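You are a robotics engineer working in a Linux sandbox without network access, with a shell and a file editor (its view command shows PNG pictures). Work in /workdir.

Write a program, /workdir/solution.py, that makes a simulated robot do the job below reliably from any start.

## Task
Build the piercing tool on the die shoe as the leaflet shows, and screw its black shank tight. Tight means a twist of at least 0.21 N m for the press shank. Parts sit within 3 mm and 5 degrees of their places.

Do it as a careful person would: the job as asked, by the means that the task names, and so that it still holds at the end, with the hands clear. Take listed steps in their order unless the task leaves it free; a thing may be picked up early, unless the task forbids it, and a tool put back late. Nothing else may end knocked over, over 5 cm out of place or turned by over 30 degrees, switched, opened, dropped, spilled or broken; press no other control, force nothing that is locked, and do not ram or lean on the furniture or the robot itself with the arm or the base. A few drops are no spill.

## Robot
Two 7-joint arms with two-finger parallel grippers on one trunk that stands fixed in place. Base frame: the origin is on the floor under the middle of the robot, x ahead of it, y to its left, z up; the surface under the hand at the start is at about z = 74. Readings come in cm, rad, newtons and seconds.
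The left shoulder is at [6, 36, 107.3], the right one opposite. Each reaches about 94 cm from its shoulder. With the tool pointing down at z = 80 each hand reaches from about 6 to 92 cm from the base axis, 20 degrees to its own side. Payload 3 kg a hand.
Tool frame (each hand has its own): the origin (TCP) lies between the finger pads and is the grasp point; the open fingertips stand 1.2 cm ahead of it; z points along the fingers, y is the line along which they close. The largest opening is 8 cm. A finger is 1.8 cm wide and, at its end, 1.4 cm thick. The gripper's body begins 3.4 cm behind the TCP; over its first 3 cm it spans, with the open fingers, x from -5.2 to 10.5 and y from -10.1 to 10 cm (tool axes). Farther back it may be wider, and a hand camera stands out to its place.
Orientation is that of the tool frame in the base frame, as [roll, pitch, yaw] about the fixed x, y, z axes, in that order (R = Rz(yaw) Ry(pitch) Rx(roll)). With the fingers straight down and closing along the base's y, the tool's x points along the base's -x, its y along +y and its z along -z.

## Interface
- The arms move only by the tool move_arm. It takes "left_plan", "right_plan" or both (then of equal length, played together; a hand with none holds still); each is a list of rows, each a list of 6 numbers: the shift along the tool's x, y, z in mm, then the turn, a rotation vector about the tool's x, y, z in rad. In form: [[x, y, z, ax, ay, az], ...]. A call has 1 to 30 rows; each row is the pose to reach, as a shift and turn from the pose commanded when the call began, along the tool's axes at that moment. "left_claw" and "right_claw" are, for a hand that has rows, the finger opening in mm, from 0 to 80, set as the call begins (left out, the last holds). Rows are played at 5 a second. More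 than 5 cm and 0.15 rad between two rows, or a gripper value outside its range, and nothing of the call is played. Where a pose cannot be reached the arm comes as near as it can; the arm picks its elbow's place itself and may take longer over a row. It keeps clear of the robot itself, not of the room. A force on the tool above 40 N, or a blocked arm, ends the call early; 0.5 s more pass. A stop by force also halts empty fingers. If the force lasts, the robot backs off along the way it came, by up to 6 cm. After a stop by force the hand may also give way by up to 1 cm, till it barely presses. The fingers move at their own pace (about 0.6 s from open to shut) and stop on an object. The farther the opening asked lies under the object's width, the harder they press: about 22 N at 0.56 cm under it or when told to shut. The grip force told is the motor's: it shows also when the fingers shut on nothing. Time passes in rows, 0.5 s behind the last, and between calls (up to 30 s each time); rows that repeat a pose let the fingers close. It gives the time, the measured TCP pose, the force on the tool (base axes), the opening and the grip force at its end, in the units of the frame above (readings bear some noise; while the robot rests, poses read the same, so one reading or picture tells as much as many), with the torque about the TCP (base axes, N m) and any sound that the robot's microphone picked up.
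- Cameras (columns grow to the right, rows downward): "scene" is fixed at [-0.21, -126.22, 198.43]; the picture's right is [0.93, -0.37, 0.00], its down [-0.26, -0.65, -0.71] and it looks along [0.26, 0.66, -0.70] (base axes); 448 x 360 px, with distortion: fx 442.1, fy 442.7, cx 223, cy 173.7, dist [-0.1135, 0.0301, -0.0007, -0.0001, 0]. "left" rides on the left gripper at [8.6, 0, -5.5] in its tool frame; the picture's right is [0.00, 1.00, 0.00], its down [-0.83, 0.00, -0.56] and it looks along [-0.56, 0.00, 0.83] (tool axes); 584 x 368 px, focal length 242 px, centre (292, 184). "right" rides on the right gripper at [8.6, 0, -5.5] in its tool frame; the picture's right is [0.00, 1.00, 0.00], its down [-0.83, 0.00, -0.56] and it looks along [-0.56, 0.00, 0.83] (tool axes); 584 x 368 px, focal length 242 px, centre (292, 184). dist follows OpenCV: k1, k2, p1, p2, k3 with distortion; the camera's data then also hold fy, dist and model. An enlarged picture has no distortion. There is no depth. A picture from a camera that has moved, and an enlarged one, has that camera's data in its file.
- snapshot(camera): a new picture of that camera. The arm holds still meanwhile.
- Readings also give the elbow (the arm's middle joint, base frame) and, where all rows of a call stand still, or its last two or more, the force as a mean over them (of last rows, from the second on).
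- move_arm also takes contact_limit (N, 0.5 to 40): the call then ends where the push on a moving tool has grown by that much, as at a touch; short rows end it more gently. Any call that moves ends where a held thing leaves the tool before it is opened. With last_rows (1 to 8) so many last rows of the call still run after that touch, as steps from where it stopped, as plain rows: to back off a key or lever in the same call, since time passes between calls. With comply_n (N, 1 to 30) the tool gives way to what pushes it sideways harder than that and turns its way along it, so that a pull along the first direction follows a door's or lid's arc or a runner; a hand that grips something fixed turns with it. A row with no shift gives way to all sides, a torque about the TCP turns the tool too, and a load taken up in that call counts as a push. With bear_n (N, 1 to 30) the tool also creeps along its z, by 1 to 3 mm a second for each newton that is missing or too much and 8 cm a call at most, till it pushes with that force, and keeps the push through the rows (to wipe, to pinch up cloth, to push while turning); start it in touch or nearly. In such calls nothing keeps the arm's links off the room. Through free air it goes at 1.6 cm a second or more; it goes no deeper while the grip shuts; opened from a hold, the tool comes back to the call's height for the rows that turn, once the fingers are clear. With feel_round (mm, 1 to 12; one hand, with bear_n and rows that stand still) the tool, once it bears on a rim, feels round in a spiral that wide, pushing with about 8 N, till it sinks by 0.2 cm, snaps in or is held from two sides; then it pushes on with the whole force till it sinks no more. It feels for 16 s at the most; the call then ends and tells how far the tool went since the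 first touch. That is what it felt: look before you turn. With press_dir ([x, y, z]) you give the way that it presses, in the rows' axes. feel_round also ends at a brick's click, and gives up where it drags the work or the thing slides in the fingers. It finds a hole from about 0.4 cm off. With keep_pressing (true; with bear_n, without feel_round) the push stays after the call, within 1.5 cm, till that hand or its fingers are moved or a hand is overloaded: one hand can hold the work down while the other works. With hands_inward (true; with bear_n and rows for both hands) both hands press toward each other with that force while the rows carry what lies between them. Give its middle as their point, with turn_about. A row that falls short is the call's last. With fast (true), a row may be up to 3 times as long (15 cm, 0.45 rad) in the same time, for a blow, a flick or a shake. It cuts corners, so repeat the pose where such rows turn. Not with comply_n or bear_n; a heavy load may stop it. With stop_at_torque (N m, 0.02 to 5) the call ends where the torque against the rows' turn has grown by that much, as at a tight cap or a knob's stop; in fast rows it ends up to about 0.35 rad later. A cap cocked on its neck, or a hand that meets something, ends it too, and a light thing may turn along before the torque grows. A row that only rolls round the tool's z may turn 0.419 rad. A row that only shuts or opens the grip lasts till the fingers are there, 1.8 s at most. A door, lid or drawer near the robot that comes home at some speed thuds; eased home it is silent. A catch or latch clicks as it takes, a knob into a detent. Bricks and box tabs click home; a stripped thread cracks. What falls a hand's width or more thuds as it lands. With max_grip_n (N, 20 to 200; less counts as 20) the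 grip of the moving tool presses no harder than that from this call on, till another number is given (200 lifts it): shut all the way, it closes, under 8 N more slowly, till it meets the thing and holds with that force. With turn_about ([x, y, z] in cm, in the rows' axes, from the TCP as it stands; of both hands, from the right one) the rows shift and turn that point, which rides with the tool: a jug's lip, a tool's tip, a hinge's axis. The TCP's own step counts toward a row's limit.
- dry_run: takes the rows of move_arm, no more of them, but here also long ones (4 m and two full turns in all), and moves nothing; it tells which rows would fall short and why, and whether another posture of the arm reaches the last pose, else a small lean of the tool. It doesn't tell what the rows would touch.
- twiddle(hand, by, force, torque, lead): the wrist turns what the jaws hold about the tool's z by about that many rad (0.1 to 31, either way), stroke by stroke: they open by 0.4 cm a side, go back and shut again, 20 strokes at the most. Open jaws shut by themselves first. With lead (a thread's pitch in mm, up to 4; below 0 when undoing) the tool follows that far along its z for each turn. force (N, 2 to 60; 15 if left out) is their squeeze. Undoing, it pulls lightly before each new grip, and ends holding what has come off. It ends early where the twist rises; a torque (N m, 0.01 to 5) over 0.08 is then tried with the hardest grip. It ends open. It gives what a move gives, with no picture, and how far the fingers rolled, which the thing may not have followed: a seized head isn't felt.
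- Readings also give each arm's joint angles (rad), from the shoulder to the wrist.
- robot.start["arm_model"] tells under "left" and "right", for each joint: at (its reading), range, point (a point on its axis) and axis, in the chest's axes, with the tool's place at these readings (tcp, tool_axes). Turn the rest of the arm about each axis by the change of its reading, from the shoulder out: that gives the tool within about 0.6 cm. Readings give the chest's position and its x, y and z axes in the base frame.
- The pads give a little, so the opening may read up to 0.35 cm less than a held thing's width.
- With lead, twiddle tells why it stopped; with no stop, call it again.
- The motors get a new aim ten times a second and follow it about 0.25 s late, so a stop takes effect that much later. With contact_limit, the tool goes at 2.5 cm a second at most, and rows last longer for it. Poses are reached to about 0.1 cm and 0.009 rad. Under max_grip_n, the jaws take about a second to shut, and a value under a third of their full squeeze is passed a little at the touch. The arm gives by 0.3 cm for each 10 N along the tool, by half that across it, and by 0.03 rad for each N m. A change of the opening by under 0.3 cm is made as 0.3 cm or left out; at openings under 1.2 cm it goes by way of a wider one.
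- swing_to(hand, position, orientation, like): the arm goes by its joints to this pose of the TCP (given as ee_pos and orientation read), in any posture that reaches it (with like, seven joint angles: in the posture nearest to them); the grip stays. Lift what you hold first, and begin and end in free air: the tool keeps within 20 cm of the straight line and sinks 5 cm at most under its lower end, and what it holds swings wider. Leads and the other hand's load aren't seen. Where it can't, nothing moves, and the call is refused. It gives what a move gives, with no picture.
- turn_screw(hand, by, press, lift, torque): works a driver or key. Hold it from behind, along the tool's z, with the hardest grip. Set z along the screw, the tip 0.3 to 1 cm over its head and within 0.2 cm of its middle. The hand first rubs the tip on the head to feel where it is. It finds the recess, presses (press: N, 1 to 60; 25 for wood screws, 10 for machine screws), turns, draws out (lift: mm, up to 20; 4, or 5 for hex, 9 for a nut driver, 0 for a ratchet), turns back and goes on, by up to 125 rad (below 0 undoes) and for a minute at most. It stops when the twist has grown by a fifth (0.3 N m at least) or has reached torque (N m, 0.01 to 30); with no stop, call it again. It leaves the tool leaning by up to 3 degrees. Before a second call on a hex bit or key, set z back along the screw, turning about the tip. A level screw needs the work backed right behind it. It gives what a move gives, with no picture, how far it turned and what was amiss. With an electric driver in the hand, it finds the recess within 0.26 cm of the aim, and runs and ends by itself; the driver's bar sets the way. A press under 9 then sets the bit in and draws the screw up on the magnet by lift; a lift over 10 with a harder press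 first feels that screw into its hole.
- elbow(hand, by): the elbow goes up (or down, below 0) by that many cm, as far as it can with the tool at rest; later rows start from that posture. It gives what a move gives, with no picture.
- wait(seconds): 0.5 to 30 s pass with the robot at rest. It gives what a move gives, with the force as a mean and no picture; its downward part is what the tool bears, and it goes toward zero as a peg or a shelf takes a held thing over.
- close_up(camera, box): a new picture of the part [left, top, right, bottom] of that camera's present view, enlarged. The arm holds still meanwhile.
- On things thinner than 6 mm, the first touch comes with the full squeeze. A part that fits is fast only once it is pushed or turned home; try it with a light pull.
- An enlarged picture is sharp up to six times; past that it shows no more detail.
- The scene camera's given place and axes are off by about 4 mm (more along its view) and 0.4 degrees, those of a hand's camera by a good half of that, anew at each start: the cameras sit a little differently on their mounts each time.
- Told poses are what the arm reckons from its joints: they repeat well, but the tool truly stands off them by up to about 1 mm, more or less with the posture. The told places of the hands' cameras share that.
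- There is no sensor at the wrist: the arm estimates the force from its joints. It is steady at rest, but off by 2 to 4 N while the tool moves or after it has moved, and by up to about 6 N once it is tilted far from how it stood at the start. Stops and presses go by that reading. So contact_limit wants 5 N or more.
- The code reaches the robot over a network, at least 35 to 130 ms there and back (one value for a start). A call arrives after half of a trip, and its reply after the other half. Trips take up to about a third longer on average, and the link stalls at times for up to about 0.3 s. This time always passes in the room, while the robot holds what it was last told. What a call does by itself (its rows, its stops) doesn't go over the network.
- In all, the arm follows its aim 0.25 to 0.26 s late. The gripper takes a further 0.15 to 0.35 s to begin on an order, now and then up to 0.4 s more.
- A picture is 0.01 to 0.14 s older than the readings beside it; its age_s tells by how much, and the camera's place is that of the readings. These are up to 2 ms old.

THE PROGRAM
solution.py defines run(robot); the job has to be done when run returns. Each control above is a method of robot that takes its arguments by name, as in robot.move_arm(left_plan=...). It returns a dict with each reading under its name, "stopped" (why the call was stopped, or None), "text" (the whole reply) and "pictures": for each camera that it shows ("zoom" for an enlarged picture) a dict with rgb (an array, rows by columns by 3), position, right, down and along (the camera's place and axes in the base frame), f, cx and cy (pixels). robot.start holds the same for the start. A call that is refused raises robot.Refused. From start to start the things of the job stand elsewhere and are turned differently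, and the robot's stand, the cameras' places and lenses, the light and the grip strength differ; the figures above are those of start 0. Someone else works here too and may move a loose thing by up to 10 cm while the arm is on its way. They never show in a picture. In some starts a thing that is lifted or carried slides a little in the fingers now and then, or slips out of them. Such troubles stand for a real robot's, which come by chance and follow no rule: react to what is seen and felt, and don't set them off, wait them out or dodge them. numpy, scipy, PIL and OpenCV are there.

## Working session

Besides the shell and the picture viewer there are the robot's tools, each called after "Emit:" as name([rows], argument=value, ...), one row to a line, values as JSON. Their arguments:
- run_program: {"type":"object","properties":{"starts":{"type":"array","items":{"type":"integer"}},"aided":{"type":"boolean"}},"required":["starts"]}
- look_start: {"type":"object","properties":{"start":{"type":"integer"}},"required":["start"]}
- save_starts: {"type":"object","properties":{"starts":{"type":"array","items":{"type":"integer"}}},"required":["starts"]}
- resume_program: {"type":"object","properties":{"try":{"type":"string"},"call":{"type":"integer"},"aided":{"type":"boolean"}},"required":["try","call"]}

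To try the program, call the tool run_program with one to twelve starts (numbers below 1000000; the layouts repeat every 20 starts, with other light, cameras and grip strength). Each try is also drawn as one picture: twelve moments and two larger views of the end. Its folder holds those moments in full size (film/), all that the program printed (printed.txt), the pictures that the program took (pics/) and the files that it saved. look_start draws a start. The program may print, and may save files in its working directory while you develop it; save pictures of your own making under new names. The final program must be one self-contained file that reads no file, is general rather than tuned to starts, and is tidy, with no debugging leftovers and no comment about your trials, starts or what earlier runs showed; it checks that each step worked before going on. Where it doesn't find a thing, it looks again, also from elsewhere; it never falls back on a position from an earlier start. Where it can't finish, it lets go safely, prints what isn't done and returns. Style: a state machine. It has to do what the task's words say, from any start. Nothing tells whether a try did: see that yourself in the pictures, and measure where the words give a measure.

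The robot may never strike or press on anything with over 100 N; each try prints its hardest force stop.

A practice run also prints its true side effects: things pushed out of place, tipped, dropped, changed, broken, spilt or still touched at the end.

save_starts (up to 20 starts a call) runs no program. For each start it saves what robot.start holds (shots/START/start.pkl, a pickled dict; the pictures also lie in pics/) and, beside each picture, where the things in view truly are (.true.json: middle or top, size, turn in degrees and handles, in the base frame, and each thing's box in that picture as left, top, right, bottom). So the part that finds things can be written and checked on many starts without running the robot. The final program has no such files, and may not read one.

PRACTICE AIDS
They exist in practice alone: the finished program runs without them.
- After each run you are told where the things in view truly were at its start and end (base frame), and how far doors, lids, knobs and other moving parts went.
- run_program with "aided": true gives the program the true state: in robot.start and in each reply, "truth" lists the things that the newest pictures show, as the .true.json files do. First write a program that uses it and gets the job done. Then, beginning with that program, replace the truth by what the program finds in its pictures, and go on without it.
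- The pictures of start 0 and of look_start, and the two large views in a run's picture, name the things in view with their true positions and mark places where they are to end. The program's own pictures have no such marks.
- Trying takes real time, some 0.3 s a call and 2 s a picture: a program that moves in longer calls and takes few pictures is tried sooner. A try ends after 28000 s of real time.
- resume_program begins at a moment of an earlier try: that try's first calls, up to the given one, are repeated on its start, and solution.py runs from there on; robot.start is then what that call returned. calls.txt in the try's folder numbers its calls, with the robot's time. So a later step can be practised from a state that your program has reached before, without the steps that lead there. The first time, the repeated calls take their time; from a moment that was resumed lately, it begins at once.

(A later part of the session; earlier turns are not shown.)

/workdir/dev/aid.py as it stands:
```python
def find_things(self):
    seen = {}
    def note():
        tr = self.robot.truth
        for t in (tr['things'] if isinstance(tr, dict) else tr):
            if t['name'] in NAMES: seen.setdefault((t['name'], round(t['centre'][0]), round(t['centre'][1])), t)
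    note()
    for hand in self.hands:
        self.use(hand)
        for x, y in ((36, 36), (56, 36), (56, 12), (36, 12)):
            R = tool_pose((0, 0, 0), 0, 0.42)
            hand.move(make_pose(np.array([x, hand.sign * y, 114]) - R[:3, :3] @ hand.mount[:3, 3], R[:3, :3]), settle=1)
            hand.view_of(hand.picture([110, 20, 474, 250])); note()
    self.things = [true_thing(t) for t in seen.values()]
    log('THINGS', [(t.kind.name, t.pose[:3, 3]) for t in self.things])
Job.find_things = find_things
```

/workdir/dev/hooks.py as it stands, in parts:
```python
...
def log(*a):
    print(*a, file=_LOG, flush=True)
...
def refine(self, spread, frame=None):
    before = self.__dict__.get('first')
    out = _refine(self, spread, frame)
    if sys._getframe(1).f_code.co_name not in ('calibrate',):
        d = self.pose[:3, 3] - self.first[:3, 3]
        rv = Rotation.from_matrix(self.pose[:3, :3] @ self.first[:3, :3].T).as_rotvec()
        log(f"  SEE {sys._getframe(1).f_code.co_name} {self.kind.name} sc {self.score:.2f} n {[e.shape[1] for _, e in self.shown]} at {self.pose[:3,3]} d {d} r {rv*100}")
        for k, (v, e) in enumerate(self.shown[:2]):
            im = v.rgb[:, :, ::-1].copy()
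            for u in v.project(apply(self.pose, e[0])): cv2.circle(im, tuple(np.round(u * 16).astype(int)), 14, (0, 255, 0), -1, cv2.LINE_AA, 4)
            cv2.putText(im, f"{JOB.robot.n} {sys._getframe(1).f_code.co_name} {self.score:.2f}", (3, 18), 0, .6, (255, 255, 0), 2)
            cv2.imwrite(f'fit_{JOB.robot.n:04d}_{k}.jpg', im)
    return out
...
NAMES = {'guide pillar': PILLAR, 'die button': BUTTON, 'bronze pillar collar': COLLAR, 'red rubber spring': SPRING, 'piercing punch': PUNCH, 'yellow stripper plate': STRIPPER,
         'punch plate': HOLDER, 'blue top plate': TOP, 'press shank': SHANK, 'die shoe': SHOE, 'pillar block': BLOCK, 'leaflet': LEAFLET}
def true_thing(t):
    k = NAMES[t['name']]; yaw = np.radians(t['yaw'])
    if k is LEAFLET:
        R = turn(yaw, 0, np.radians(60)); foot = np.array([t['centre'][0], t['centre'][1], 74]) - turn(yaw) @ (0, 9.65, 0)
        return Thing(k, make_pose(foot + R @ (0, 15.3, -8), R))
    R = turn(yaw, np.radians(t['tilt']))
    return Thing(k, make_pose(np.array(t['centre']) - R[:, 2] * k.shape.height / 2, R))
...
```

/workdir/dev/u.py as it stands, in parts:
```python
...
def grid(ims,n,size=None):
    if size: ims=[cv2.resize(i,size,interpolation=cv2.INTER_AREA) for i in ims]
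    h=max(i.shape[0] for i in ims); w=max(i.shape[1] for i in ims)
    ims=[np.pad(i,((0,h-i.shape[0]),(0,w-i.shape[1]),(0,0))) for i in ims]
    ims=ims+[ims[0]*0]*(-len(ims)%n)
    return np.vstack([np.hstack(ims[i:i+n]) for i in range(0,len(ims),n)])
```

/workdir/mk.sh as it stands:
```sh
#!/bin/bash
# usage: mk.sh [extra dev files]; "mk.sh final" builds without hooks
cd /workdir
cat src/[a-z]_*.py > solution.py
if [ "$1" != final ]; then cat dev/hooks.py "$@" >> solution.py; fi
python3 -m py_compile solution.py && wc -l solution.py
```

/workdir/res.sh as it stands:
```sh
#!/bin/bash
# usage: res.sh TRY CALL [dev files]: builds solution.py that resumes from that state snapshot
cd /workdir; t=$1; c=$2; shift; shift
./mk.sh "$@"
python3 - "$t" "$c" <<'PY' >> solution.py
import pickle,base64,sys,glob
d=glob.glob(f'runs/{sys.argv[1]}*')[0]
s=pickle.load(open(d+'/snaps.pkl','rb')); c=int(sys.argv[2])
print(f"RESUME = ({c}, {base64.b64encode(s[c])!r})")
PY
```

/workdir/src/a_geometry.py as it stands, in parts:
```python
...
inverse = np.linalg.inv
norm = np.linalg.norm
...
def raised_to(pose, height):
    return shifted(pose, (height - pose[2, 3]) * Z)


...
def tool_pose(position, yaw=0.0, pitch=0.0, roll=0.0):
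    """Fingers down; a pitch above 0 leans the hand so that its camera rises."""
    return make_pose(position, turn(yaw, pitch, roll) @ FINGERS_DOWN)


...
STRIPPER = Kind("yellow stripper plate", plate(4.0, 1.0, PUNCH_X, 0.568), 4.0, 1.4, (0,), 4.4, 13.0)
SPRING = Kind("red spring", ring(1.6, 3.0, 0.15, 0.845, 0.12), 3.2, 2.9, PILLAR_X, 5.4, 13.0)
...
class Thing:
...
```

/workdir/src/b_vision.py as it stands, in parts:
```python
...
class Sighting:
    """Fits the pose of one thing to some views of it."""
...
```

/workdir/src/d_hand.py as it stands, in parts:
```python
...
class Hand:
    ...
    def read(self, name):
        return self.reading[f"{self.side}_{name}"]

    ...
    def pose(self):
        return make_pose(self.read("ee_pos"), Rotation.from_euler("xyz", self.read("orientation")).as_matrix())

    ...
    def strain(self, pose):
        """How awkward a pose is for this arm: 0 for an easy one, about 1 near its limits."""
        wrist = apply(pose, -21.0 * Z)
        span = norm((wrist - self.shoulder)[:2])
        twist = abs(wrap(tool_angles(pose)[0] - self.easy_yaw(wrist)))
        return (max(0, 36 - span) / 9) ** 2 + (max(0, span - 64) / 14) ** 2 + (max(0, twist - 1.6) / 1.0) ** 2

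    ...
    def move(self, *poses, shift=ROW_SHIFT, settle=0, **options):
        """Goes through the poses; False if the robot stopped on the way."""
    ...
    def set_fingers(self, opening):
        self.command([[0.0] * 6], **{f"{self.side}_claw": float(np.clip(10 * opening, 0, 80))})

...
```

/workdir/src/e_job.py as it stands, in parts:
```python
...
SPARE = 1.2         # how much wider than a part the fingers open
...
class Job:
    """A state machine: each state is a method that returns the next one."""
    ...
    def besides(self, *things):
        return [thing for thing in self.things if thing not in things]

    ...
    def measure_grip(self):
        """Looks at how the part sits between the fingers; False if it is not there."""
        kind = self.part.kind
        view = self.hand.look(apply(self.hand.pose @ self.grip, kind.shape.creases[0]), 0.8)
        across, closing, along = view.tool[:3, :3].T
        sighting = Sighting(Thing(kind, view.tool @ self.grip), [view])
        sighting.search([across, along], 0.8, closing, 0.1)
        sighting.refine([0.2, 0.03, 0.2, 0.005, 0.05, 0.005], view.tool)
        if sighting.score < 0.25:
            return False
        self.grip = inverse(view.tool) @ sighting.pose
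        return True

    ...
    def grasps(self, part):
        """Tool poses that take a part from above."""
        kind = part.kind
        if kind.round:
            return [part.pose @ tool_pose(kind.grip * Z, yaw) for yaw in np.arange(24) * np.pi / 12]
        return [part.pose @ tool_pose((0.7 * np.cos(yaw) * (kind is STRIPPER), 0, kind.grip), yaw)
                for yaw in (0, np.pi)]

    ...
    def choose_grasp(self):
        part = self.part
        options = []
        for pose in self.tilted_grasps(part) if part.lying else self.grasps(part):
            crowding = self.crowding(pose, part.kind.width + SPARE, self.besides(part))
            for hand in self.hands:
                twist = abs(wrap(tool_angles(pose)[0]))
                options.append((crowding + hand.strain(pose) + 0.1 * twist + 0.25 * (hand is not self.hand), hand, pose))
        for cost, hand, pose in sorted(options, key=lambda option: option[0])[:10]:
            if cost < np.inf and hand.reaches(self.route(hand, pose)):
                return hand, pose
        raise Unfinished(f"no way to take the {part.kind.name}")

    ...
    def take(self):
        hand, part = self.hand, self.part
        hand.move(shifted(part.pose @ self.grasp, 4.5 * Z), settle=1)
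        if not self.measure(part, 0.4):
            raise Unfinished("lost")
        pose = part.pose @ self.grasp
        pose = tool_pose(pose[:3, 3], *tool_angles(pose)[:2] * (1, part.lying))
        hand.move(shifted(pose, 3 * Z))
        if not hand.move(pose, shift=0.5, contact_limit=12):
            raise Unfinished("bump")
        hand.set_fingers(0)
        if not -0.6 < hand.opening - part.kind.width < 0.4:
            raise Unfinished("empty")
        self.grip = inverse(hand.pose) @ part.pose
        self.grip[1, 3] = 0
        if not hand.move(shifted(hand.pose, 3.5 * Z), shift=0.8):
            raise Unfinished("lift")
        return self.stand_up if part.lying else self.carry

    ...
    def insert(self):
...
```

```bash
cd /workdir && cat >> dev/aid.py <<'EOF'
_approach = Job.approach
def approach(self):
    try:
        return _approach(self)
    except Unfinished as e:
        if str(e) != 'lost': raise
        self.robot.snapshot(camera='scene'); tr = list(self.robot.truth); self.robot.snapshot(camera=self.hand.side); tr += list(self.robot.truth)
        c = [true_thing(t) for t in tr if NAMES.get(t['name']) is self.part.kind]
        c = [t for t in c if all(norm(t.middle - o.middle) > 1.5 for o in self.besides(self.part) if o.kind is t.kind)]
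        self.part.pose = min(c, key=lambda t: norm(t.middle - self.part.middle)).pose
        log('REFOUND', self.part.pose[:3, 3])
        return self.approach
approach.__name__ = 'approach'
Job.approach = approach
EOF
grep -n STATE runs/010_start5/log.txt | tail -4; tail -22 runs/010_start5/log.txt | cut -c1-220; ./res.sh 010 70 dev/aid.py
```

```text
51:STATE check die button #68 real 88 cpu 6
53:STATE next_step die button #69 real 88 cpu 6
54:STATE approach die button #69 real 88 cpu 6
58:STATE take die button #73 real 91 cpu 6
    #65 97s  l {'contact_limit': 14} p[52.1  -2.2  78.85] a[ 0.   -0.7  -0.16] F[-1.3  3.4 13.6] T[0.03 0.14 0.01] o2.28 g36.0 el129
    #66 98s  l {'contact_limit': 22} p[52.12 -2.22 78.11] a[-0.   -1.   -0.06] F[-5.4  8.8 24.8] T[-0.75  0.44 -0.21] o2.29 g36.6 el128
    #67 100s  l {'left_claw': 30.999999999999996} p[52.13 -2.21 78.11] a[-0.   -0.9  -0.06] F[0.3 0.4 2.1] T[0.04 0.06 0.  ] o3.08 g0.0 el128
    #68 102s  l  p[52.04 -2.19 91.16] a[-0.   -0.9  -0.06] F[0.9 0.6 0.3] T[ 0.08  0.08 -0.09] o3.08 g0.1 el134
STATE check die button #68 real 88 cpu 6
  SEE check die button sc 0.82 n [176] at [52.11 -2.17 75.66] d [ 0.01 -0.01 -0.  ] r [-0.03  0.32 -0.  ]
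STATE next_step die button #69 real 88 cpu 6
STATE approach die button #69 real 88 cpu 6
    #71 103s  l {'left_claw': 36.0} p[52.05 -2.19 91.16] a[-0.   -0.9   0.56] F[0.5 0.5 0.6] T[-0.1   0.08 -0.08] o3.58 g0.1 el134
    #72 105s  l  p[43.13 -2.89 91.35] a[-0.08  0.2   0.36] F[1.5 1.7 1.2] T[-0.15  0.11  0.06] o3.58 g0.0 el137
  SEE measure die button sc 0.84 n [206] at [43.3  -2.82 74.  ] d [ 0.1  -0.02  0.  ] r [ 0.01 -0.    0.  ]
STATE take die button #73 real 91 cpu 6
    #74 107s  l  p[43.33 -2.86 81.18] a[-0.09 -0.4  -0.36] F[-0.4  1.2  1. ] T[-0.09  0.05 -0.01] o3.58 g0.0 el133
  SEE measure die button sc 0.10 n [200] at [43.73 -3.08 74.  ] d [ 0.43 -0.26  0.  ] r [-0. -0. -0.]
Traceback (most recent call last):
  File "solution.py", line 987, in run
    state = job.step(state) if hasattr(job, 'step') else state()
                                                         ~~~~~^^
  File "solution.py", line 767, in take
    raise Unfinished("lost")
<run_path>.Unfinished: lost

1021 solution.pyTraceback (most recent call last):
  File "<stdin>", line 4, in <module>
KeyError: 70
```

```bash
cd /workdir && python3 - <<'EOF'
s=open('dev/aid.py').read()
i=s.index('_approach = Job.approach')
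s=s[:i]+'''def step(self, state):
    try:
        return state()
    except Unfinished as e:
        if str(e) not in ('lost', 'empty'): raise
        self.hand.set_fingers(self.part.kind.width + SPARE)
        self.hand.move(raised_to(self.hand.pose, 95))
        self.robot.snapshot(camera='scene'); tr = list(self.robot.truth); self.robot.snapshot(camera=self.hand.side); tr += list(self.robot.truth)
        c = [true_thing(t) for t in tr if NAMES.get(t['name']) is self.part.kind]
        c = [t for t in c if all(norm(t.middle - o.middle) > 1.5 for o in self.besides(self.part) if o.kind is t.kind)]
        self.part.pose = min(c, key=lambda t: norm(t.middle - self.part.middle)).pose
        log('REFOUND', self.part.pose[:3, 3])
        return self.approach
Job.step = step
'''
open('dev/aid.py','w').write(s)
EOF
./res.sh 010 73 dev/aid.py
```

```text
1021 solution.py
```

Emit:
resume_program(try="010_start5", call=73, aided=true)

```text
start 5: the program crashed; ended at 105 s after 0 calls; force stops 0; side effects: none; picture: runs/011_start5/film.png
truly, at the start (base frame, cm): guide pillar middle [62.8, 30.0, 80.8], turned -92.0 degrees; die button middle [60.5, 40.5, 75.2], turned 143.0 degrees; bronze pillar collar middle [77.1, 27.3, 74.8], turned 156.0 degrees; red rubber spring middle [44.2, 38.2, 75.5], turned 172.0 degrees; piercing punch middle [36.6, 22.0, 77.1], turned -61.0 degrees; guide pillar middle [62.6, 25.2, 80.8], turned -92.0 degrees; die button middle [43.2, -2.8, 75.2], turned -5.0 degrees; bronze pillar collar middle [53.9, 17.7, 74.8], turned -162.0 degrees; red rubber spring middle [53.1, 10.7, 75.5], turned 78.0 degrees; piercing punch middle [47.7, 13.1, 77.1], turned -164.0 degrees; yellow stripper plate middle [38.6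, -28.9, 74.5], turned 74.0 degrees; punch plate middle [48.2, -29.8, 76.6], turned -98.0 degrees; blue top plate middle [63.0, -29.2, 74.6], turned 131.0 degrees; press shank middle [42.2, -12.8, 75.4], turned -143.0 degrees; pillar block middle [62.5, 22.8, 75.7], turned -92.0 degrees; leaflet middle [85.1, -11.8, 87.3], turned -82.0 degrees
truly, at the end (base frame, cm): guide pillar middle [62.8, 30.0, 80.8], turned -92.0 degrees; die button middle [52.0, -2.2, 76.8], turned 165.0 degrees; bronze pillar collar middle [77.1, 27.3, 74.8], turned 156.0 degrees; red rubber spring middle [44.2, 38.2, 75.5], turned 172.0 degrees; piercing punch middle [36.6, 22.0, 77.1], turned -61.0 degrees; guide pillar middle [62.6, 25.2, 80.8], turned -92.0 degrees; die button middle [43.2, -2.8, 75.2], turned -5.0 degrees; bronze pillar collar middle [53.9, 17.7, 74.8], turned -162.0 degrees; red rubber spring middle [53.1, 10.7, 75.5], turned 78.0 degrees; piercing punch middle [47.7, 13.1, 77.1], turned -164.0 degrees; yellow stripper plate middle [38.6, -28.9, 74.5], turned 74.0 degrees; punch plate middle [48.2, -29.8, 76.6], turned -98.0 degrees; blue top plate middle [63.0, -29.2, 74.6], turned 131.0 degrees; press shank middle [42.2, -12.8, 75.4], turned -143.0 degrees; die shoe middle [52.0, -5.0, 75.4], turned -90.0 degrees; pillar block middle [62.5, 22.8, 75.7], turned -92.0 degrees
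Traceback (most recent call last):
  File "solution.py", line 974, in run
    for k, v in Job(spy).__dict__.items(): job.__dict__.setdefault(k, v)
                ~~~^^^^^
  File "solution.py", line 586, in __init__
    self.hands = [Hand(robot, "left"), Hand(robot, "right")]
                  ~~~~^^^^^^^^^^^^^^^
  File "solution.py", line 445, in __init__
    self.whole_view = robot.start["pictures"][side]
                      ~~~~~~~~~~~~~~~~~~~~~~~^^^^^^
KeyError: 'left'
```

```bash
cd /workdir && python3 - <<'EOF'
s=open('dev/hooks.py').read()
s=s.replace("        for k, v in Job(spy).__dict__","        spy.start = {**job.hands[0].reading, **robot.start, 'pictures': {h.side: h.whole_view for h in job.hands}}\n        for k, v in Job(spy).__dict__")
open('dev/hooks.py','w').write(s)
EOF
./res.sh 010 73 dev/aid.py
```

```text
1022 solution.py
```

Emit:
resume_program(try="010_start5", call=73, aided=true)

```text
start 5: the program ran to its end; ended at 232 s after 99 calls; force stops 0; side effects: none; picture: runs/012_start5/film.png
truly, at the start (base frame, cm): guide pillar middle [62.8, 30.0, 80.8], turned -92.0 degrees; die button middle [60.5, 40.5, 75.2], turned 143.0 degrees; bronze pillar collar middle [77.1, 27.3, 74.8], turned 156.0 degrees; red rubber spring middle [44.2, 38.2, 75.5], turned 172.0 degrees; piercing punch middle [36.6, 22.0, 77.1], turned -61.0 degrees; guide pillar middle [62.6, 25.2, 80.8], turned -92.0 degrees; die button middle [43.2, -2.8, 75.2], turned -5.0 degrees; bronze pillar collar middle [53.9, 17.7, 74.8], turned -162.0 degrees; red rubber spring middle [53.1, 10.7, 75.5], turned 78.0 degrees; piercing punch middle [47.7, 13.1, 77.1], turned -164.0 degrees; yellow stripper plate middle [38.6, -28.9, 74.5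], turned 74.0 degrees; punch plate middle [48.2, -29.8, 76.6], turned -98.0 degrees; blue top plate middle [63.0, -29.2, 74.6], turned 131.0 degrees; press shank middle [42.2, -12.8, 75.4], turned -143.0 degrees; pillar block middle [62.5, 22.8, 75.7], turned -92.0 degrees; leaflet middle [85.1, -11.8, 87.3], turned -82.0 degrees
truly, at the end (base frame, cm): guide pillar middle [52.0, 2.0, 80.8], turned -32.0 degrees; die button middle [52.0, -2.2, 76.8], turned 165.0 degrees; bronze pillar collar middle [52.0, 2.0, 77.6], turned 153.0 degrees; red rubber spring middle [44.2, 38.2, 75.5], turned 172.0 degrees; piercing punch middle [36.6, 22.0, 77.1], turned -61.0 degrees; guide pillar middle [52.0, -12.0, 80.8], turned -91.0 degrees; die button middle [52.1, -7.8, 76.8], turned -60.0 degrees; bronze pillar collar middle [52.0, -12.0, 77.6], turned -15.0 degrees; red rubber spring middle [53.1, 10.7, 75.5], turned 78.0 degrees; piercing punch middle [47.7, 13.1, 77.1], turned -164.0 degrees; yellow stripper plate middle [38.6, -28.9, 74.5], turned 74.0 degrees; punch plate middle [48.2, -29.8, 76.6], turned -98.0 degrees; blue top plate middle [63.0, -29.2, 74.6], turned 131.0 degrees; press shank middle [42.2, -12.8, 75.4], turned -143.0 degrees; die shoe middle [52.0, -5.0, 75.4], turned -90.0 degrees; leaflet middle [85.1, -11.8, 87.3], turned -82.0 degrees
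FAILED Unfinished('no way to take the yellow stripper plate')
```

```bash
cd /workdir && grep -v -E "STATE (next|take|carry|check)" runs/012_start5/log.txt | sed -n '28,400p' | grep -E "STATE|SEE|GRIP|contact|claw': 0|dry|Error" | cut -c1-210
```

```text
  SEE measure guide pillar sc 0.78 n [151] at [62.91 29.98 74.6 ] d [ 0.11 -0.02 -0.  ] r [-0.4  -0.35  0.  ]
  SEE measure guide pillar sc 0.81 n [151] at [62.92 29.9  74.6 ] d [ 0.01 -0.08 -0.  ] r [-0.28 -0.19  0.  ]
    #106 140s  l {'contact_limit': 12} p[62.9  29.94 85.96] a[-1.08 -0.1   0.04] F[0.2 1.1 2.3] T[-0.07  0.12 -0.03] o2.77 g0.0 el133
    #107 141s  l {'left_claw': 0.0} p[62.91 29.94 85.97] a[-1.08 -0.1   0.04] F[0.1 1.2 2.4] T[-0.07  0.11 -0.06] o1.57 g36.1 el133
STATE insert guide pillar #109 real 43 cpu 2
  SEE measure_grip guide pillar sc 0.67 n [146] at [52.08  2.   78.78] d [-0.11  0.01  0.02] r [-0.04  1.34  0.01]
  GRIP [ 0.08  0.01 11.35] was [-0.03  0.   11.37] turn [ 0.04  1.34 -0.01]
    #113 150s  l {'contact_limit': 14} p[52.18  2.04 85.97] a[-0.   -0.5   0.06] F[-1.   1.1  3.3] T[-0.08 -0.15  0.01] o1.57 g35.9 el133
  SEE check guide pillar sc 0.68 n [163] at [52.11  2.05 74.64] d [-0.    0.01 -0.03] r [-0.07 -0.29 -0.  ]
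STATE approach guide pillar #116 real 52 cpu 2
  SEE measure guide pillar sc 0.80 n [151] at [62.63 25.24 74.61] d [0.03 0.04 0.01] r [ 0.14  0.33 -0.  ]
  SEE measure guide pillar sc 0.82 n [153] at [62.67 25.24 74.62] d [0.04 0.   0.01] r [-0.02 -0.21 -0.  ]
    #124 160s  l {'contact_limit': 12} p[62.65 25.21 86.  ] a[-0.03  0.4   0.04] F[1.3 0.7 2.7] T[-0.02  0.23  0.08] o2.77 g0.0 el133
    #125 161s  l {'left_claw': 0.0} p[62.64 25.21 86.01] a[-0.03  0.3  -0.06] F[1.4 0.7 2.6] T[-0.01  0.24  0.06] o1.6 g36.2 el133
STATE insert guide pillar #127 real 64 cpu 2
  SEE measure_grip guide pillar sc 0.79 n [148] at [ 52.08 -12.02  78.76] d [ 0.02 -0.   -0.01] r [-0.16  0.    0.01]
  GRIP [-0.08 -0.   11.4 ] was [-0.06  0.   11.39] turn [ 0.16  0.   -0.01]
    #131 171s  l {'contact_limit': 14} p[ 52.07 -11.99  86.02] a[-0.01  0.5   0.56] F[-0.1  1.4  4.2] T[-0.04  0.04  0.01] o1.6 g36.3 el128
  SEE check guide pillar sc 0.78 n [165] at [ 52.08 -11.94  74.71] d [0.   0.02 0.04] r [-0.09 -0.11  0.  ]
STATE approach bronze collar #134 real 72 cpu 2
  SEE measure bronze collar sc 0.89 n [236] at [77.21 27.41 74.02] d [0.11 0.11 0.02] r [ 0.01 -0.07 -0.  ]
  SEE measure bronze collar sc 0.86 n [232] at [77.2  27.39 74.05] d [-0.01 -0.02  0.03] r [ 0.   -0.04 -0.  ]
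    #142 183s  l {'contact_limit': 12} p[77.14 27.34 75.72] a[ 0.11 -0.4   0.36] F[0.3 0.6 0.9] T[0.01 0.07 0.  ] o3.79 g0.1 el119
    #143 184s  l {'left_claw': 0.0} p[77.14 27.33 75.71] a[ 0.11 -0.4   0.36] F[0.6 0.5 1. ] T[0.02 0.09 0.01] o2.5 g36.1 el119
STATE insert bronze collar #145 real 93 cpu 5
  SEE measure_grip bronze collar sc 0.91 n [158] at [52.05  2.1  89.22] d [-0.04  0.    0.06] r [0.05 0.28 0.  ]
  GRIP [-0.02  0.01  1.6 ] was [-0.06  0.    1.66] turn [-0.05  0.28 -0.  ]
    #149 197s  l {'contact_limit': 14} p[52.07  1.95 83.83] a[-0.   -0.7   0.36] F[-0.4  1.9  1.4] T[-0.12  0.04  0.04] o2.5 g35.5 el132
  SEE check bronze collar sc 0.88 n [166] at [52.11  2.03 76.8 ] d [-0.01 -0.   -0.07] r [-0.09 -0.4  -0.  ]
STATE approach bronze collar #152 real 106 cpu 6
  SEE measure bronze collar sc 0.90 n [235] at [53.99 17.8  74.01] d [0.09 0.1  0.01] r [-0.02 -0.02  0.  ]
  SEE measure bronze collar sc 0.92 n [231] at [53.98 17.77 74.02] d [-0.01 -0.03  0.01] r [-0.02 -0.03 -0.  ]
    #161 212s  l {'contact_limit': 12} p[54.02 17.82 75.65] a[-2.57  0.2  -0.36] F[0.5 0.1 0.8] T[ 0.    0.09 -0.05] o3.81 g0.0 el130
    #162 213s  l {'left_claw': 0.0} p[54.01 17.81 75.66] a[-2.57  0.2  -0.56] F[0.2 0.3 0.8] T[-0.02  0.05 -0.02] o2.46 g36.2 el130
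STATE insert bronze collar #165 real 137 cpu 9
  SEE measure_grip bronze collar sc 0.86 n [154] at [ 52.09 -11.95  89.02] d [0.03 0.01 0.06] r [-0.07  0.47  0.  ]
  GRIP [-0.08  0.01  1.58] was [-0.05  0.    1.64] turn [ 0.07  0.47 -0.  ]
    #169 229s  l {'contact_limit': 14} p[ 52.02 -12.02  83.82] a[-0.   -0.3  -1.06] F[-1.3 -0.2  0.8] T[-0.03 -0.08 -0.09] o2.46 g35.8 el127
  SEE check bronze collar sc 0.89 n [165] at [ 52.11 -11.93  76.89] d [0.03 0.04 0.02] r [-0.39 -0.19 -0.  ]
STATE approach yellow stripper plate #172 real 153 cpu 9
```

```bash
cd /workdir && python3 - <<'EOF'
s=open('src/e_job.py').read()
s=s.replace('''        return [part.pose @ tool_pose((0.7 * np.cos(yaw) * (kind is STRIPPER), 0, kind.grip), yaw)
                for yaw in (0, np.pi)]''','''        return [part.pose @ tool_pose((-d * np.cos(yaw), 0, kind.grip), yaw)
                for yaw in (0, np.pi) for d in ((0.7, 1.3, 1.9, 2.5, 3.1) if kind is STRIPPER else (0,))]''')
s=s.replace("crowding + hand.strain(pose) + 0.1","crowding + 0.3 * norm((pose - part.pose)[:2, 3]) + hand.strain(pose) + 0.1")
open('src/e_job.py','w').write(s)
EOF
./res.sh 012 172 dev/aid.py
```

```text
1022 solution.py
```

Emit:
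resume_program(try="012_start5", call=172, aided=true)

```text
start 5: the program ran to its end; ended at 301 s after 53 calls; force stops 0; side effects: die spring1 is still touched; picture: runs/013_start5/film.png
truly, at the start (base frame, cm): guide pillar middle [62.8, 30.0, 80.8], turned -92.0 degrees; die button middle [60.5, 40.5, 75.2], turned 143.0 degrees; bronze pillar collar middle [77.1, 27.3, 74.8], turned 156.0 degrees; red rubber spring middle [44.2, 38.2, 75.5], turned 172.0 degrees; piercing punch middle [36.6, 22.0, 77.1], turned -61.0 degrees; guide pillar middle [62.6, 25.2, 80.8], turned -92.0 degrees; die button middle [43.2, -2.8, 75.2], turned -5.0 degrees; bronze pillar collar middle [53.9, 17.7, 74.8], turned -162.0 degrees; red rubber spring middle [53.1, 10.7, 75.5], turned 78.0 degrees; piercing punch middle [47.7, 13.1, 77.1], turned -164.0 degrees; yellow stripper plate middle [38.6, -28.9, 74.5], turned 74.0 degrees; punch plate middle [48.2, -29.8, 76.6], turned -98.0 degrees; blue top plate middle [63.0, -29.2, 74.6], turned 131.0 degrees; press shank middle [42.2, -12.8, 75.4], turned -143.0 degrees; pillar block middle [62.5, 22.8, 75.7], turned -92.0 degrees; leaflet middle [85.1, -11.8, 87.3], turned -82.0 degrees
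truly, at the end (base frame, cm): guide pillar middle [52.0, 2.0, 80.8], turned -31.0 degrees; bronze pillar collar middle [52.0, 2.0, 77.6], turned 153.0 degrees; red rubber spring middle [44.2, 38.2, 75.5], turned 172.0 degrees; piercing punch middle [36.6, 22.0, 77.1], turned -61.0 degrees; guide pillar middle [52.0, -12.0, 80.8], turned -91.0 degrees; bronze pillar collar middle [52.0, -12.0, 77.6], turned -15.0 degrees; red rubber spring middle [51.4, 1.8, 88.5], turned 135.0 degrees; piercing punch middle [47.7, 13.1, 77.1], turned -164.0 degrees; yellow stripper plate middle [52.0, -5.0, 78.9], turned 90.0 degrees; punch plate middle [48.2, -29.8, 76.6], turned -98.0 degrees; blue top plate middle [63.0, -29.2, 74.6], turned 131.0 degrees; press shank middle [42.2, -12.8, 75.4], turned -143.0 degrees; die shoe middle [52.0, -5.0, 75.4], turned -90.0 degrees; pillar block middle [62.5, 22.8, 75.7], turned -92.0 degrees; leaflet middle [85.1, -11.8, 87.3], turned -82.0 degrees
FAILED Unfinished('blocked')
```

```bash
cd /workdir && cat runs/013_start5/log.txt | grep -v -E "STATE (next|take|carry|check)" | cut -c1-230 | head -70; cat > fits.py <<'EOF'
import sys,glob,cv2,numpy as np
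sys.path.insert(0,'/workdir/dev'); from u import *
d=glob.glob(f'/workdir/runs/{sys.argv[1]}*')[0]; lo=int(sys.argv[2]); hi=int(sys.argv[3])
fs=[f for f in sorted(glob.glob(d+'/fit_*.jpg')) if lo<=int(f.split('fit_')[1][:4])<=hi]
n=int(sys.argv[4]) if len(sys.argv)>4 else 3
cv2.imwrite('/workdir/pics/m.png',grid([cv2.imread(f) for f in fs],n,(438,276) if len(fs)>6 else None)); print(len(fs))
EOF
python3 fits.py 013 0 999 4
```

```text
STATE approach yellow stripper plate #172 real 0 cpu 0
    #174 237s  l  p[ 38.09  61.99 109.36] a[-0.01  0.2  -0.86] F[-0.4 -0.3  0.8] T[ 0.13 -0.04 -0.12] o3.25 g0.0 el137
    #175 238s  r {'right_claw': 52.0} p[ 38.06 -62.02 109.37] a[-0.    0.5  -0.36] F[-2.4 -1.6  0.4] T[ 0.27 -0.17  0.08] o5.21 g0.0 el138
    #176 241s  r  p[ 37.86 -31.24  91.36] a[ 1.3  -0.2   0.36] F[-1.2 -1.5 -0.1] T[ 0.18 -0.05  0.04] o5.21 g0.0 el139
  SEE measure yellow stripper plate sc 0.89 n [254, 234] at [ 38.59 -28.88  74.03] d [-0.01  0.02  0.03] r [ 0.03 -0.01  0.74]
    #179 243s  r  p[ 38.04 -31.31  79.94] a[ 1.3  -0.3  -0.16] F[-0.8 -0.6 -0.8] T[ 0.1  -0.07  0.09] o5.21 g0.1 el138
  SEE measure yellow stripper plate sc 0.87 n [249, 236] at [ 38.56 -28.93  74.06] d [-0.03 -0.05  0.03] r [ 0.03 -0.01  0.09]
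    #182 244s  r  p[ 37.87 -31.3   78.47] a[ 1.3  -0.3  -0.36] F[-1.2  0.5  0.2] T[ 0.04 -0.02  0.15] o5.21 g0.0 el137
    #183 246s  r {'contact_limit': 12} p[ 37.86 -31.36  75.48] a[ 1.3   0.7  -0.36] F[-0.8 -1.4  0.8] T[ 0.17 -0.08  0.12] o5.21 g0.1 el135
    #184 248s  r {'right_claw': 0.0} p[ 37.85 -31.37  75.49] a[ 1.3   0.7  -0.36] F[-2.3 -1.7  0.9] T[ 0.02 -0.14  0.07] o3.99 g35.6 el135
    #185 249s  r  p[ 37.82 -31.42  78.96] a[1.3  0.5  0.06] F[-2.6 -0.7 -5.3] T[-0.15 -0.22  0.02] o3.99 g35.7 el137
    #186 252s  r  p[51.92 -7.54 90.44] a[ 1.57  0.5  -0.66] F[-1.3 -1.3 -5.5] T[ 0.1  -0.01  0.02] o3.99 g36.2 el136
STATE insert yellow stripper plate #186 real 21 cpu 1
  SEE measure_grip yellow stripper plate sc 0.79 n [303] at [51.98 -4.94 89.  ] d [-0.01  0.05 -0.03] r [ 0.14  0.04 -0.07]
  GRIP [-2.6   0.01  1.44] was [-2.55  0.    1.41] turn [-0.04 -0.14  0.07]
    #188 253s  r  p[52.08 -7.5  89.65] a[1.58 0.9  0.16] F[-1.1 -0.8 -4.3] T[-0.04 -0.06  0.08] o3.99 g35.9 el136
    #189 254s  r  p[51.98 -7.62 88.82] a[ 1.57  1.2  -0.76] F[-1.3  0.  -4.6] T[ 0.01 -0.09  0.05] o3.99 g36.3 el136
    #190 259s  r {'contact_limit': 14} p[51.99 -7.61 81.25] a[ 1.57  0.8  -0.66] F[-0.8 -0.8 -4.7] T[ 0.06 -0.05  0.1 ] o3.99 g36.6 el132
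    #191 260s  r {'contact_limit': 14} p[51.99 -7.54 79.91] a[ 1.57  0.9  -0.66] F[-1.2 -0.5 -5.1] T[-0.04 -0.11  0.03] o3.99 g36.1 el132
    #192 261s  r {'right_claw': 47.0} p[52.   -7.52 79.89] a[ 1.57  0.9  -0.16] F[-0.9 -0.4  0.1] T[ 0.11 -0.03  0.01] o4.69 g0.1 el132
    #193 263s  r  p[51.98 -7.59 92.35] a[ 1.57  0.9  -0.16] F[-1.5  0.1 -0.6] T[-0.03  0.   -0.01] o4.69 g0.0 el137
  SEE check yellow stripper plate sc 0.84 n [182, 176] at [52.05 -4.98 78.48] d [0.06 0.   0.06] r [-0.19  0.5   0.14]
STATE approach red spring #195 real 45 cpu 1
    #197 268s  r  p[ 38.13 -61.81 109.28] a[-0.   -0.1   0.36] F[-1.9 -0.4 -1. ] T[-0.01 -0.21  0.18] o4.69 g0.0 el138
    #198 269s  l {'left_claw': 44.0} p[ 38.21  62.   109.38] a[-0.    0.2  -0.06] F[0.4 1.4 0.5] T[-0.08  0.07  0.01] o4.37 g0.1 el137
    #199 273s  l  p[53.21 10.68 91.22] a[-0.99 -0.2   0.06] F[-2.3  2.2  0.4] T[-0.18 -0.21  0.02] o4.37 g0.1 el137
  SEE measure red spring sc 0.85 n [258] at [53.18 10.8  74.03] d [0.08 0.1  0.03] r [ 0.03 -0.05  0.  ]
    #201 275s  l  p[53.2  10.86 81.47] a[-0.99 -0.2   0.06] F[-0.2  0.7  1.1] T[-0.07  0.   -0.05] o4.37 g0.1 el133
  SEE measure red spring sc 0.91 n [247] at [53.17 10.75 74.04] d [-0.02 -0.05  0.02] r [ 0.01  0.   -0.  ]
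    #203 276s  l  p[53.12 10.79 79.95] a[-1.    0.   -0.04] F[-0.4  1.3  1. ] T[-0.09 -0.11 -0.03] o4.37 g0.0 el132
    #204 278s  l {'contact_limit': 12} p[53.19 10.73 76.94] a[-1.    0.   -0.04] F[-1.   2.2  0.9] T[-0.18  0.03  0.15] o4.37 g0.0 el130
    #205 279s  l {'left_claw': 0.0} p[53.19 10.73 76.92] a[-0.99  0.   -0.16] F[-1.1  1.9  0.4] T[-0.2  -0.09  0.04] o2.59 g36.1 el130
    #206 280s  l {'left_claw': 44.0} p[53.19 10.73 76.92] a[-0.99  0.   -0.16] F[-1.1  1.9  0.4] T[-0.2  -0.08  0.01] o4.39 g0.1 el130
    #207 282s  l  p[53.12 10.71 94.93] a[-0.99  0.1  -0.04] F[-1.3  0.1 -0.3] T[-0.05 -0.13 -0.2 ] o4.39 g0.0 el138
REFOUND [53.1 10.7 74. ]
STATE approach red spring #209 real 61 cpu 2
    #211 283s  l {'left_claw': 44.0} p[53.18 10.68 95.02] a[-0.99  0.   -0.04] F[-1.6  0.5  0.3] T[-0.06 -0.13 -0.13] o4.39 g0.1 el138
    #212 284s  l  p[53.1  10.66 91.29] a[-0.99  0.   -0.04] F[-1.5  1.3  0.6] T[-0.14 -0.14 -0.05] o4.39 g0.1 el137
  SEE measure red spring sc 0.86 n [258] at [53.17 10.78 74.02] d [0.07 0.08 0.02] r [ 0.02 -0.04  0.  ]
    #214 286s  l  p[53.13 10.86 81.42] a[-0.99  0.   -0.04] F[ 0.3  0.5 -0.1] T[-0.08  0.05 -0.05] o4.39 g0.1 el133
  SEE measure red spring sc 0.91 n [247] at [53.17 10.77 74.04] d [ 0.   -0.01  0.02] r [ 0.01 -0.01  0.  ]
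    #216 287s  l  p[53.22 10.7  79.91] a[-0.99  0.1  -0.16] F[-0.7  0.5  0.3] T[-0.07 -0.04 -0.03] o4.39 g0.1 el132
    #217 288s  l {'contact_limit': 12} p[53.17 10.81 76.95] a[-0.99  0.1  -0.16] F[0.3 2.2 0.9] T[-0.26  0.05 -0.02] o4.39 g0.1 el130
    #218 290s  l {'left_claw': 0.0} p[53.17 10.82 76.97] a[-0.99  0.7   0.36] F[0.6 2.1 0.2] T[-0.2   0.02 -0.01] o2.62 g33.6 el130
    #219 292s  l  p[53.13 10.86 80.43] a[-0.99  0.7   0.16] F[-0.5  1.8 -1.4] T[-0.24 -0.02  0.07] o2.62 g33.6 el132
    #220 296s  l  p[52.03  2.01 92.04] a[-0.01  0.3   0.16] F[-1.   1.8  1.4] T[-0.2  -0.11  0.06] o2.62 g33.1 el135
STATE insert red spring #220 real 78 cpu 3
  SEE measure_grip red spring sc 0.47 n [158] at [53.1   1.99 88.6 ] d [ 1.01  0.01 -0.48] r [ 0.03 -4.61  0.02]
  GRIP [-1.08  0.02  3.4 ] was [-0.06  0.    2.93] turn [-0.08 -4.61 -0.03]
    #222 297s  l  p[51.23  2.06 91.63] a[0.   5.4  0.56] F[0.6 1.8 0. ] T[-0.07  0.11  0.04] o2.62 g33.1 el135
    #223 297s  l  p[51.26  2.08 90.86] a[ 0.    5.4  -0.36] F[-0.4  0.8  0.4] T[-0.07 -0.05  0.02] o2.62 g32.8 el135
    #224 299s  l {'contact_limit': 14} p[51.32  1.96 89.97] a[ 0.    4.9  -0.66] F[-1.2  1.7  1.2] T[-0.16 -0.07  0.02] o2.62 g33.2 el135 stopped in row 6 (left hand): contact
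    #225 301s  l {'contact_limit': 22} p[51.43  1.87 89.95] a[ 0.01  3.7  -0.06] F[-1.3  1.6  0.2] T[-0.11  0.04 -0.01] o2.62 g33.1 el135 stopped in row 7 (left hand): contact
Traceback (most recent call last):
  File "solution.py", line 988, in run
    state = job.step(state) if hasattr(job, 'step') else state()
            ~~~~~~~~^^^^^^^
  File "solution.py", line 1011, in step
    return state()
  File "solution.py", line 825, in insert
    raise Unfinished("blocked")
<run_path>.Unfinished: blocked

12
```

View /workdir/pics/m.png

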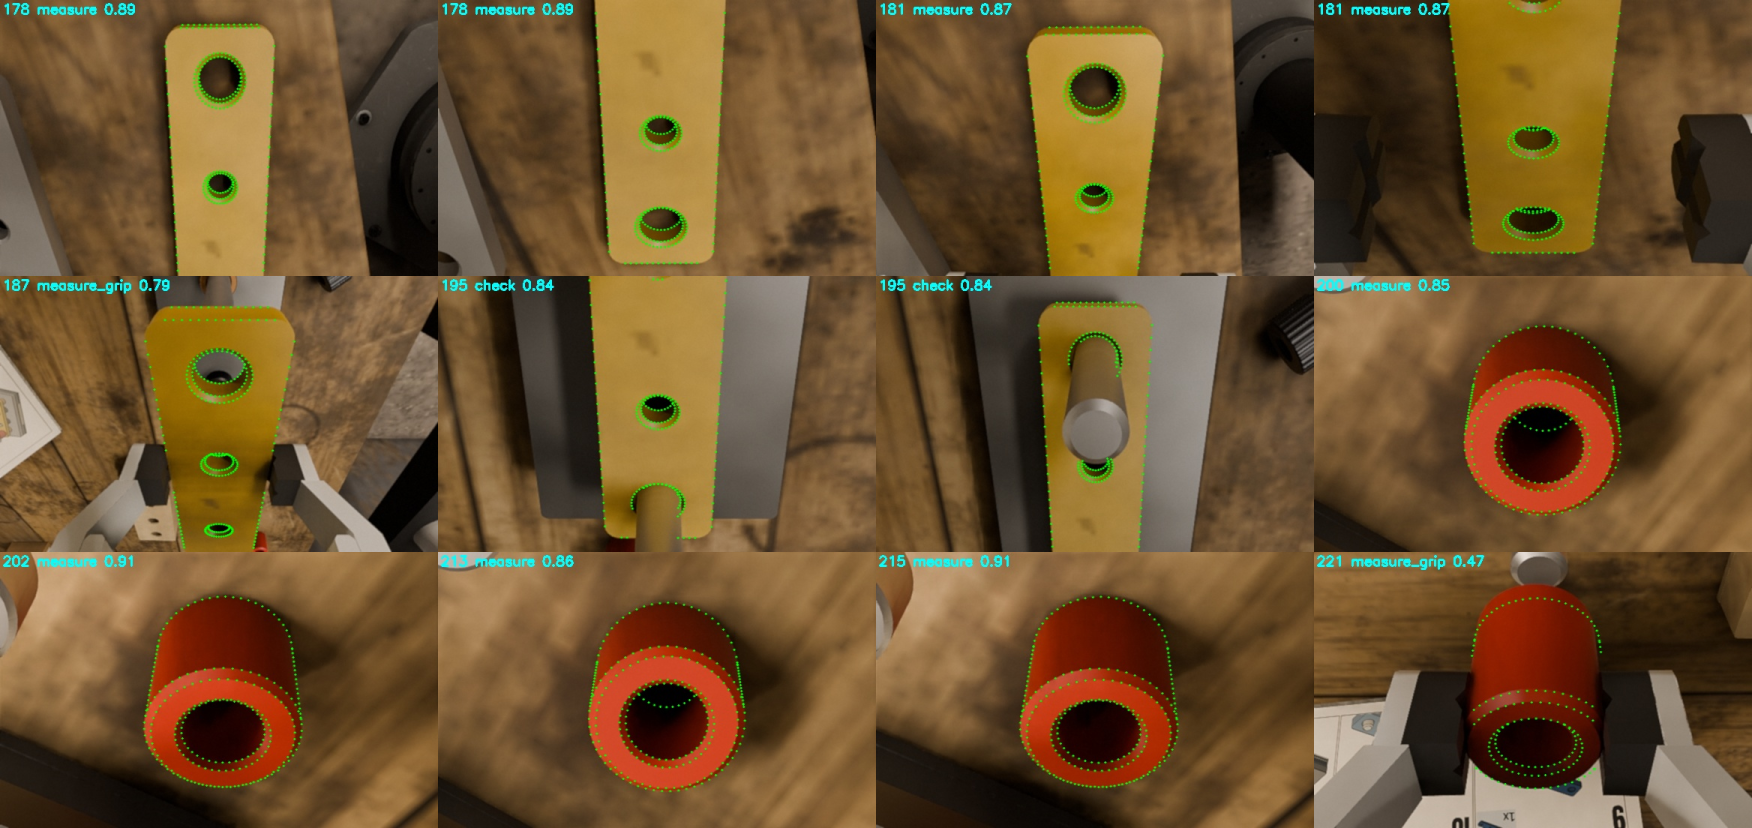

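```bash
cd /workdir && python3 - <<'EOF'
s=open('src/e_job.py').read()
s=s.replace("hand.set_fingers(0)","hand.set_fingers(2.92 if part.kind is SPRING else 0)")
open('src/e_job.py','w').write(s)
EOF
grep STATE runs/013_start5/log.txt | tail -9; ./res.sh 013 200 dev/aid.py
```

```text
STATE insert yellow stripper plate #186 real 21 cpu 1
STATE check yellow stripper plate #193 real 44 cpu 1
STATE next_step yellow stripper plate #195 real 45 cpu 1
STATE approach red spring #195 real 45 cpu 1
STATE take red spring #200 real 52 cpu 2
STATE approach red spring #209 real 61 cpu 2
STATE take red spring #213 real 63 cpu 2
STATE carry red spring #219 real 71 cpu 2
STATE insert red spring #220 real 78 cpu 3
1022 solution.py
```

Emit:
resume_program(try="013_start5", call=200, aided=true)

```text
start 5: the program ran to its end; ended at 290 s after 12 calls; force stops 0; side effects: die spring1 is still touched; picture: runs/014_start5/film.png
truly, at the start (base frame, cm): guide pillar middle [62.8, 30.0, 80.8], turned -92.0 degrees; die button middle [60.5, 40.5, 75.2], turned 143.0 degrees; bronze pillar collar middle [77.1, 27.3, 74.8], turned 156.0 degrees; red rubber spring middle [44.2, 38.2, 75.5], turned 172.0 degrees; piercing punch middle [36.6, 22.0, 77.1], turned -61.0 degrees; guide pillar middle [62.6, 25.2, 80.8], turned -92.0 degrees; die button middle [43.2, -2.8, 75.2], turned -5.0 degrees; bronze pillar collar middle [53.9, 17.7, 74.8], turned -162.0 degrees; red rubber spring middle [53.1, 10.7, 75.5], turned 78.0 degrees; piercing punch middle [47.7, 13.1, 77.1], turned -164.0 degrees; yellow stripper plate middle [38.6, -28.9, 74.5], turned 74.0 degrees; punch plate middle [48.2, -29.8, 76.6], turned -98.0 degrees; blue top plate middle [63.0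, -29.2, 74.6], turned 131.0 degrees; press shank middle [42.2, -12.8, 75.4], turned -143.0 degrees; pillar block middle [62.5, 22.8, 75.7], turned -92.0 degrees; leaflet middle [85.1, -11.8, 87.3], turned -82.0 degrees
truly, at the end (base frame, cm): guide pillar middle [52.1, 2.0, 80.8], turned -31.0 degrees; die button middle [52.0, -2.2, 76.8], turned 165.0 degrees; bronze pillar collar middle [52.0, 2.0, 77.6], turned 153.0 degrees; red rubber spring middle [44.2, 38.2, 75.5], turned 172.0 degrees; piercing punch middle [36.6, 22.0, 77.1], turned -61.0 degrees; guide pillar middle [52.0, -12.0, 80.8], turned -91.0 degrees; die button middle [52.1, -7.8, 76.8], turned -60.0 degrees; bronze pillar collar middle [52.0, -12.0, 77.6], turned -15.0 degrees; red rubber spring middle [51.3, 1.9, 88.5], turned 135.0 degrees; piercing punch middle [47.7, 13.1, 77.1], turned -164.0 degrees; yellow stripper plate middle [52.0, -5.0, 78.9], turned 90.0 degrees; punch plate middle [48.2, -29.8, 76.6], turned -98.0 degrees; blue top plate middle [63.0, -29.2, 74.6], turned 131.0 degrees; press shank middle [42.2, -12.8, 75.4], turned -143.0 degrees; die shoe middle [52.0, -5.0, 75.4], turned -90.0 degrees; pillar block middle [62.5, 22.8, 75.7], turned -92.0 degrees
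FAILED Unfinished('blocked')
```

```bash
cd /workdir && cat runs/014_start5/log.txt | grep -v -E "STATE (next|take|carry|check)" | cut -c1-230 | head -16; cp runs/014_start5/fit_02*9_0.jpg pics/m.jpg 2>/dev/null || ls runs/014_start5; python3 - <<'EOF'
import glob,cv2,numpy as np
f=sorted(glob.glob('/workdir/runs/014_start5/fit_*.jpg'))[-1]; g=sorted(glob.glob('/workdir/runs/014_start5/pics/*zoom.png'))[-1]
cv2.imwrite('/workdir/pics/m.png',np.hstack([cv2.imread(f),cv2.imread(g)]))
EOF
```

```text
    #201 275s  l  p[53.21 10.83 81.48] a[-0.99 -0.2   0.04] F[-0.3  0.6  0.8] T[-0.07 -0.01 -0.05] o4.37 g0.0 el133
  SEE measure red spring sc 0.90 n [247] at [53.17 10.74 74.04] d [-0.01 -0.06  0.01] r [-0.01 -0.   -0.  ]
    #203 276s  l  p[53.13 10.85 79.99] a[-1.   -0.2  -0.06] F[-0.5  1.4  1. ] T[-0.15 -0.07  0.03] o4.37 g0.1 el132
    #204 278s  l {'contact_limit': 12} p[53.18 10.66 76.88] a[-0.99  0.7   0.36] F[-1.   2.1  0.3] T[-0.15 -0.01  0.11] o4.37 g0.0 el130
    #205 279s  l {'left_claw': 29.2} p[53.19 10.67 76.88] a[-0.99  0.7   0.36] F[-1.1  2.2  0. ] T[-0.2   0.02  0.14] o2.71 g28.5 el130 stopped in row 1 (left hand): the held thing left the tool; the commanded pose is now the meas
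    #206 281s  l  p[53.17 10.68 80.37] a[-0.99  0.7   0.36] F[-0.7  1.1 -1.4] T[-0.12 -0.03  0.  ] o2.68 g27.4 el132
    #207 285s  l  p[52.21  2.03 91.97] a[ 0.    0.7  -0.04] F[-0.4  0.2  0.6] T[ 0.07  0.02 -0.02] o2.68 g27.0 el135
STATE insert red spring #207 real 16 cpu 2
  SEE measure_grip red spring sc 0.66 n [161] at [53.22  2.01 88.56] d [ 1.09 -0.02 -0.55] r [-0.17 -5.13 -0.04]
  GRIP [-1.05 -0.02  3.38] was [0.05 0.   2.84] turn [ 0.18 -5.13  0.03]
    #209 286s  l  p[51.25  1.98 91.58] a[-0.01  6.1   0.66] F[ 1.2  0.2 -0.2] T[ 0.03  0.09 -0.08] o2.68 g27.6 el135
    #210 286s  l  p[51.23  2.14 90.87] a[0.   6.1  0.66] F[-0.3 -0.1  0.5] T[-0.04  0.02  0.07] o2.68 g28.0 el135
    #211 288s  l {'contact_limit': 14} p[51.36  2.09 89.91] a[0.   4.9  0.36] F[0.9 1.6 0.2] T[-0.09  0.11  0.03] o2.68 g27.8 el135 stopped in row 6 (left hand): contact
    #212 290s  l {'contact_limit': 22} p[51.5   1.94 89.87] a[0.01 4.4  0.16] F[-0.5  1.6  1.3] T[-0.17 -0.09 -0.14] o2.68 g27.8 el135 stopped in row 7 (left hand): contact
Traceback (most recent call last):
  File "solution.py", line 988, in run
calls.txt
film
film.png
fit_0202_0.jpg
fit_0208_0.jpg
log.txt
pics
printed.txt
snaps.pkl
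solution.py
views.pkl
```

View /workdir/pics/m.png

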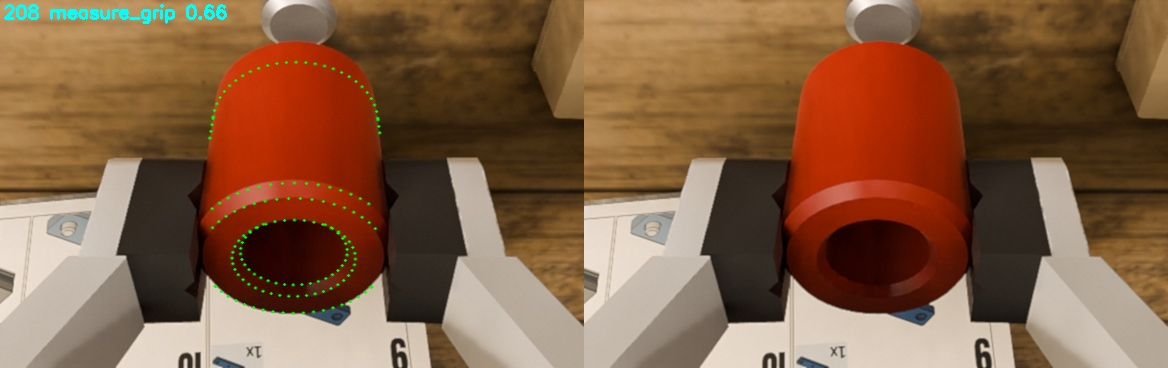

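```bash
cd /workdir && python3 - <<'EOF'
s=open('src/e_job.py').read()
s=s.replace("2.92 if part.kind is SPRING","3.05 if part.kind is SPRING")
s=s.replace("""        sighting = Sighting(Thing(kind, view.tool @ self.grip), [view])
""","""        squash = np.diag([1, min(1, (self.hand.opening + 0.1) / kind.width) if kind is SPRING else 1, 1, 1])
        sighting = Sighting(Thing(kind, view.tool @ squash @ self.grip), [view])
""")
s=s.replace("self.grip = inverse(view.tool) @ sighting.pose","self.grip = inverse(view.tool @ squash) @ sighting.pose")
open('src/e_job.py','w').write(s)
s=open('dev/hooks.py').read()
s=s.replace("rv = Rotation.from_matrix(self.pose[:3, :3] @ self.first[:3, :3].T).as_rotvec()","rv = Rotation.from_matrix(self.pose[:3, :3] @ inverse(self.first[:3, :3])).as_rotvec()")
open('dev/hooks.py','w').write(s)
EOF
./res.sh 013 200 dev/aid.py
```

```text
1023 solution.py
```

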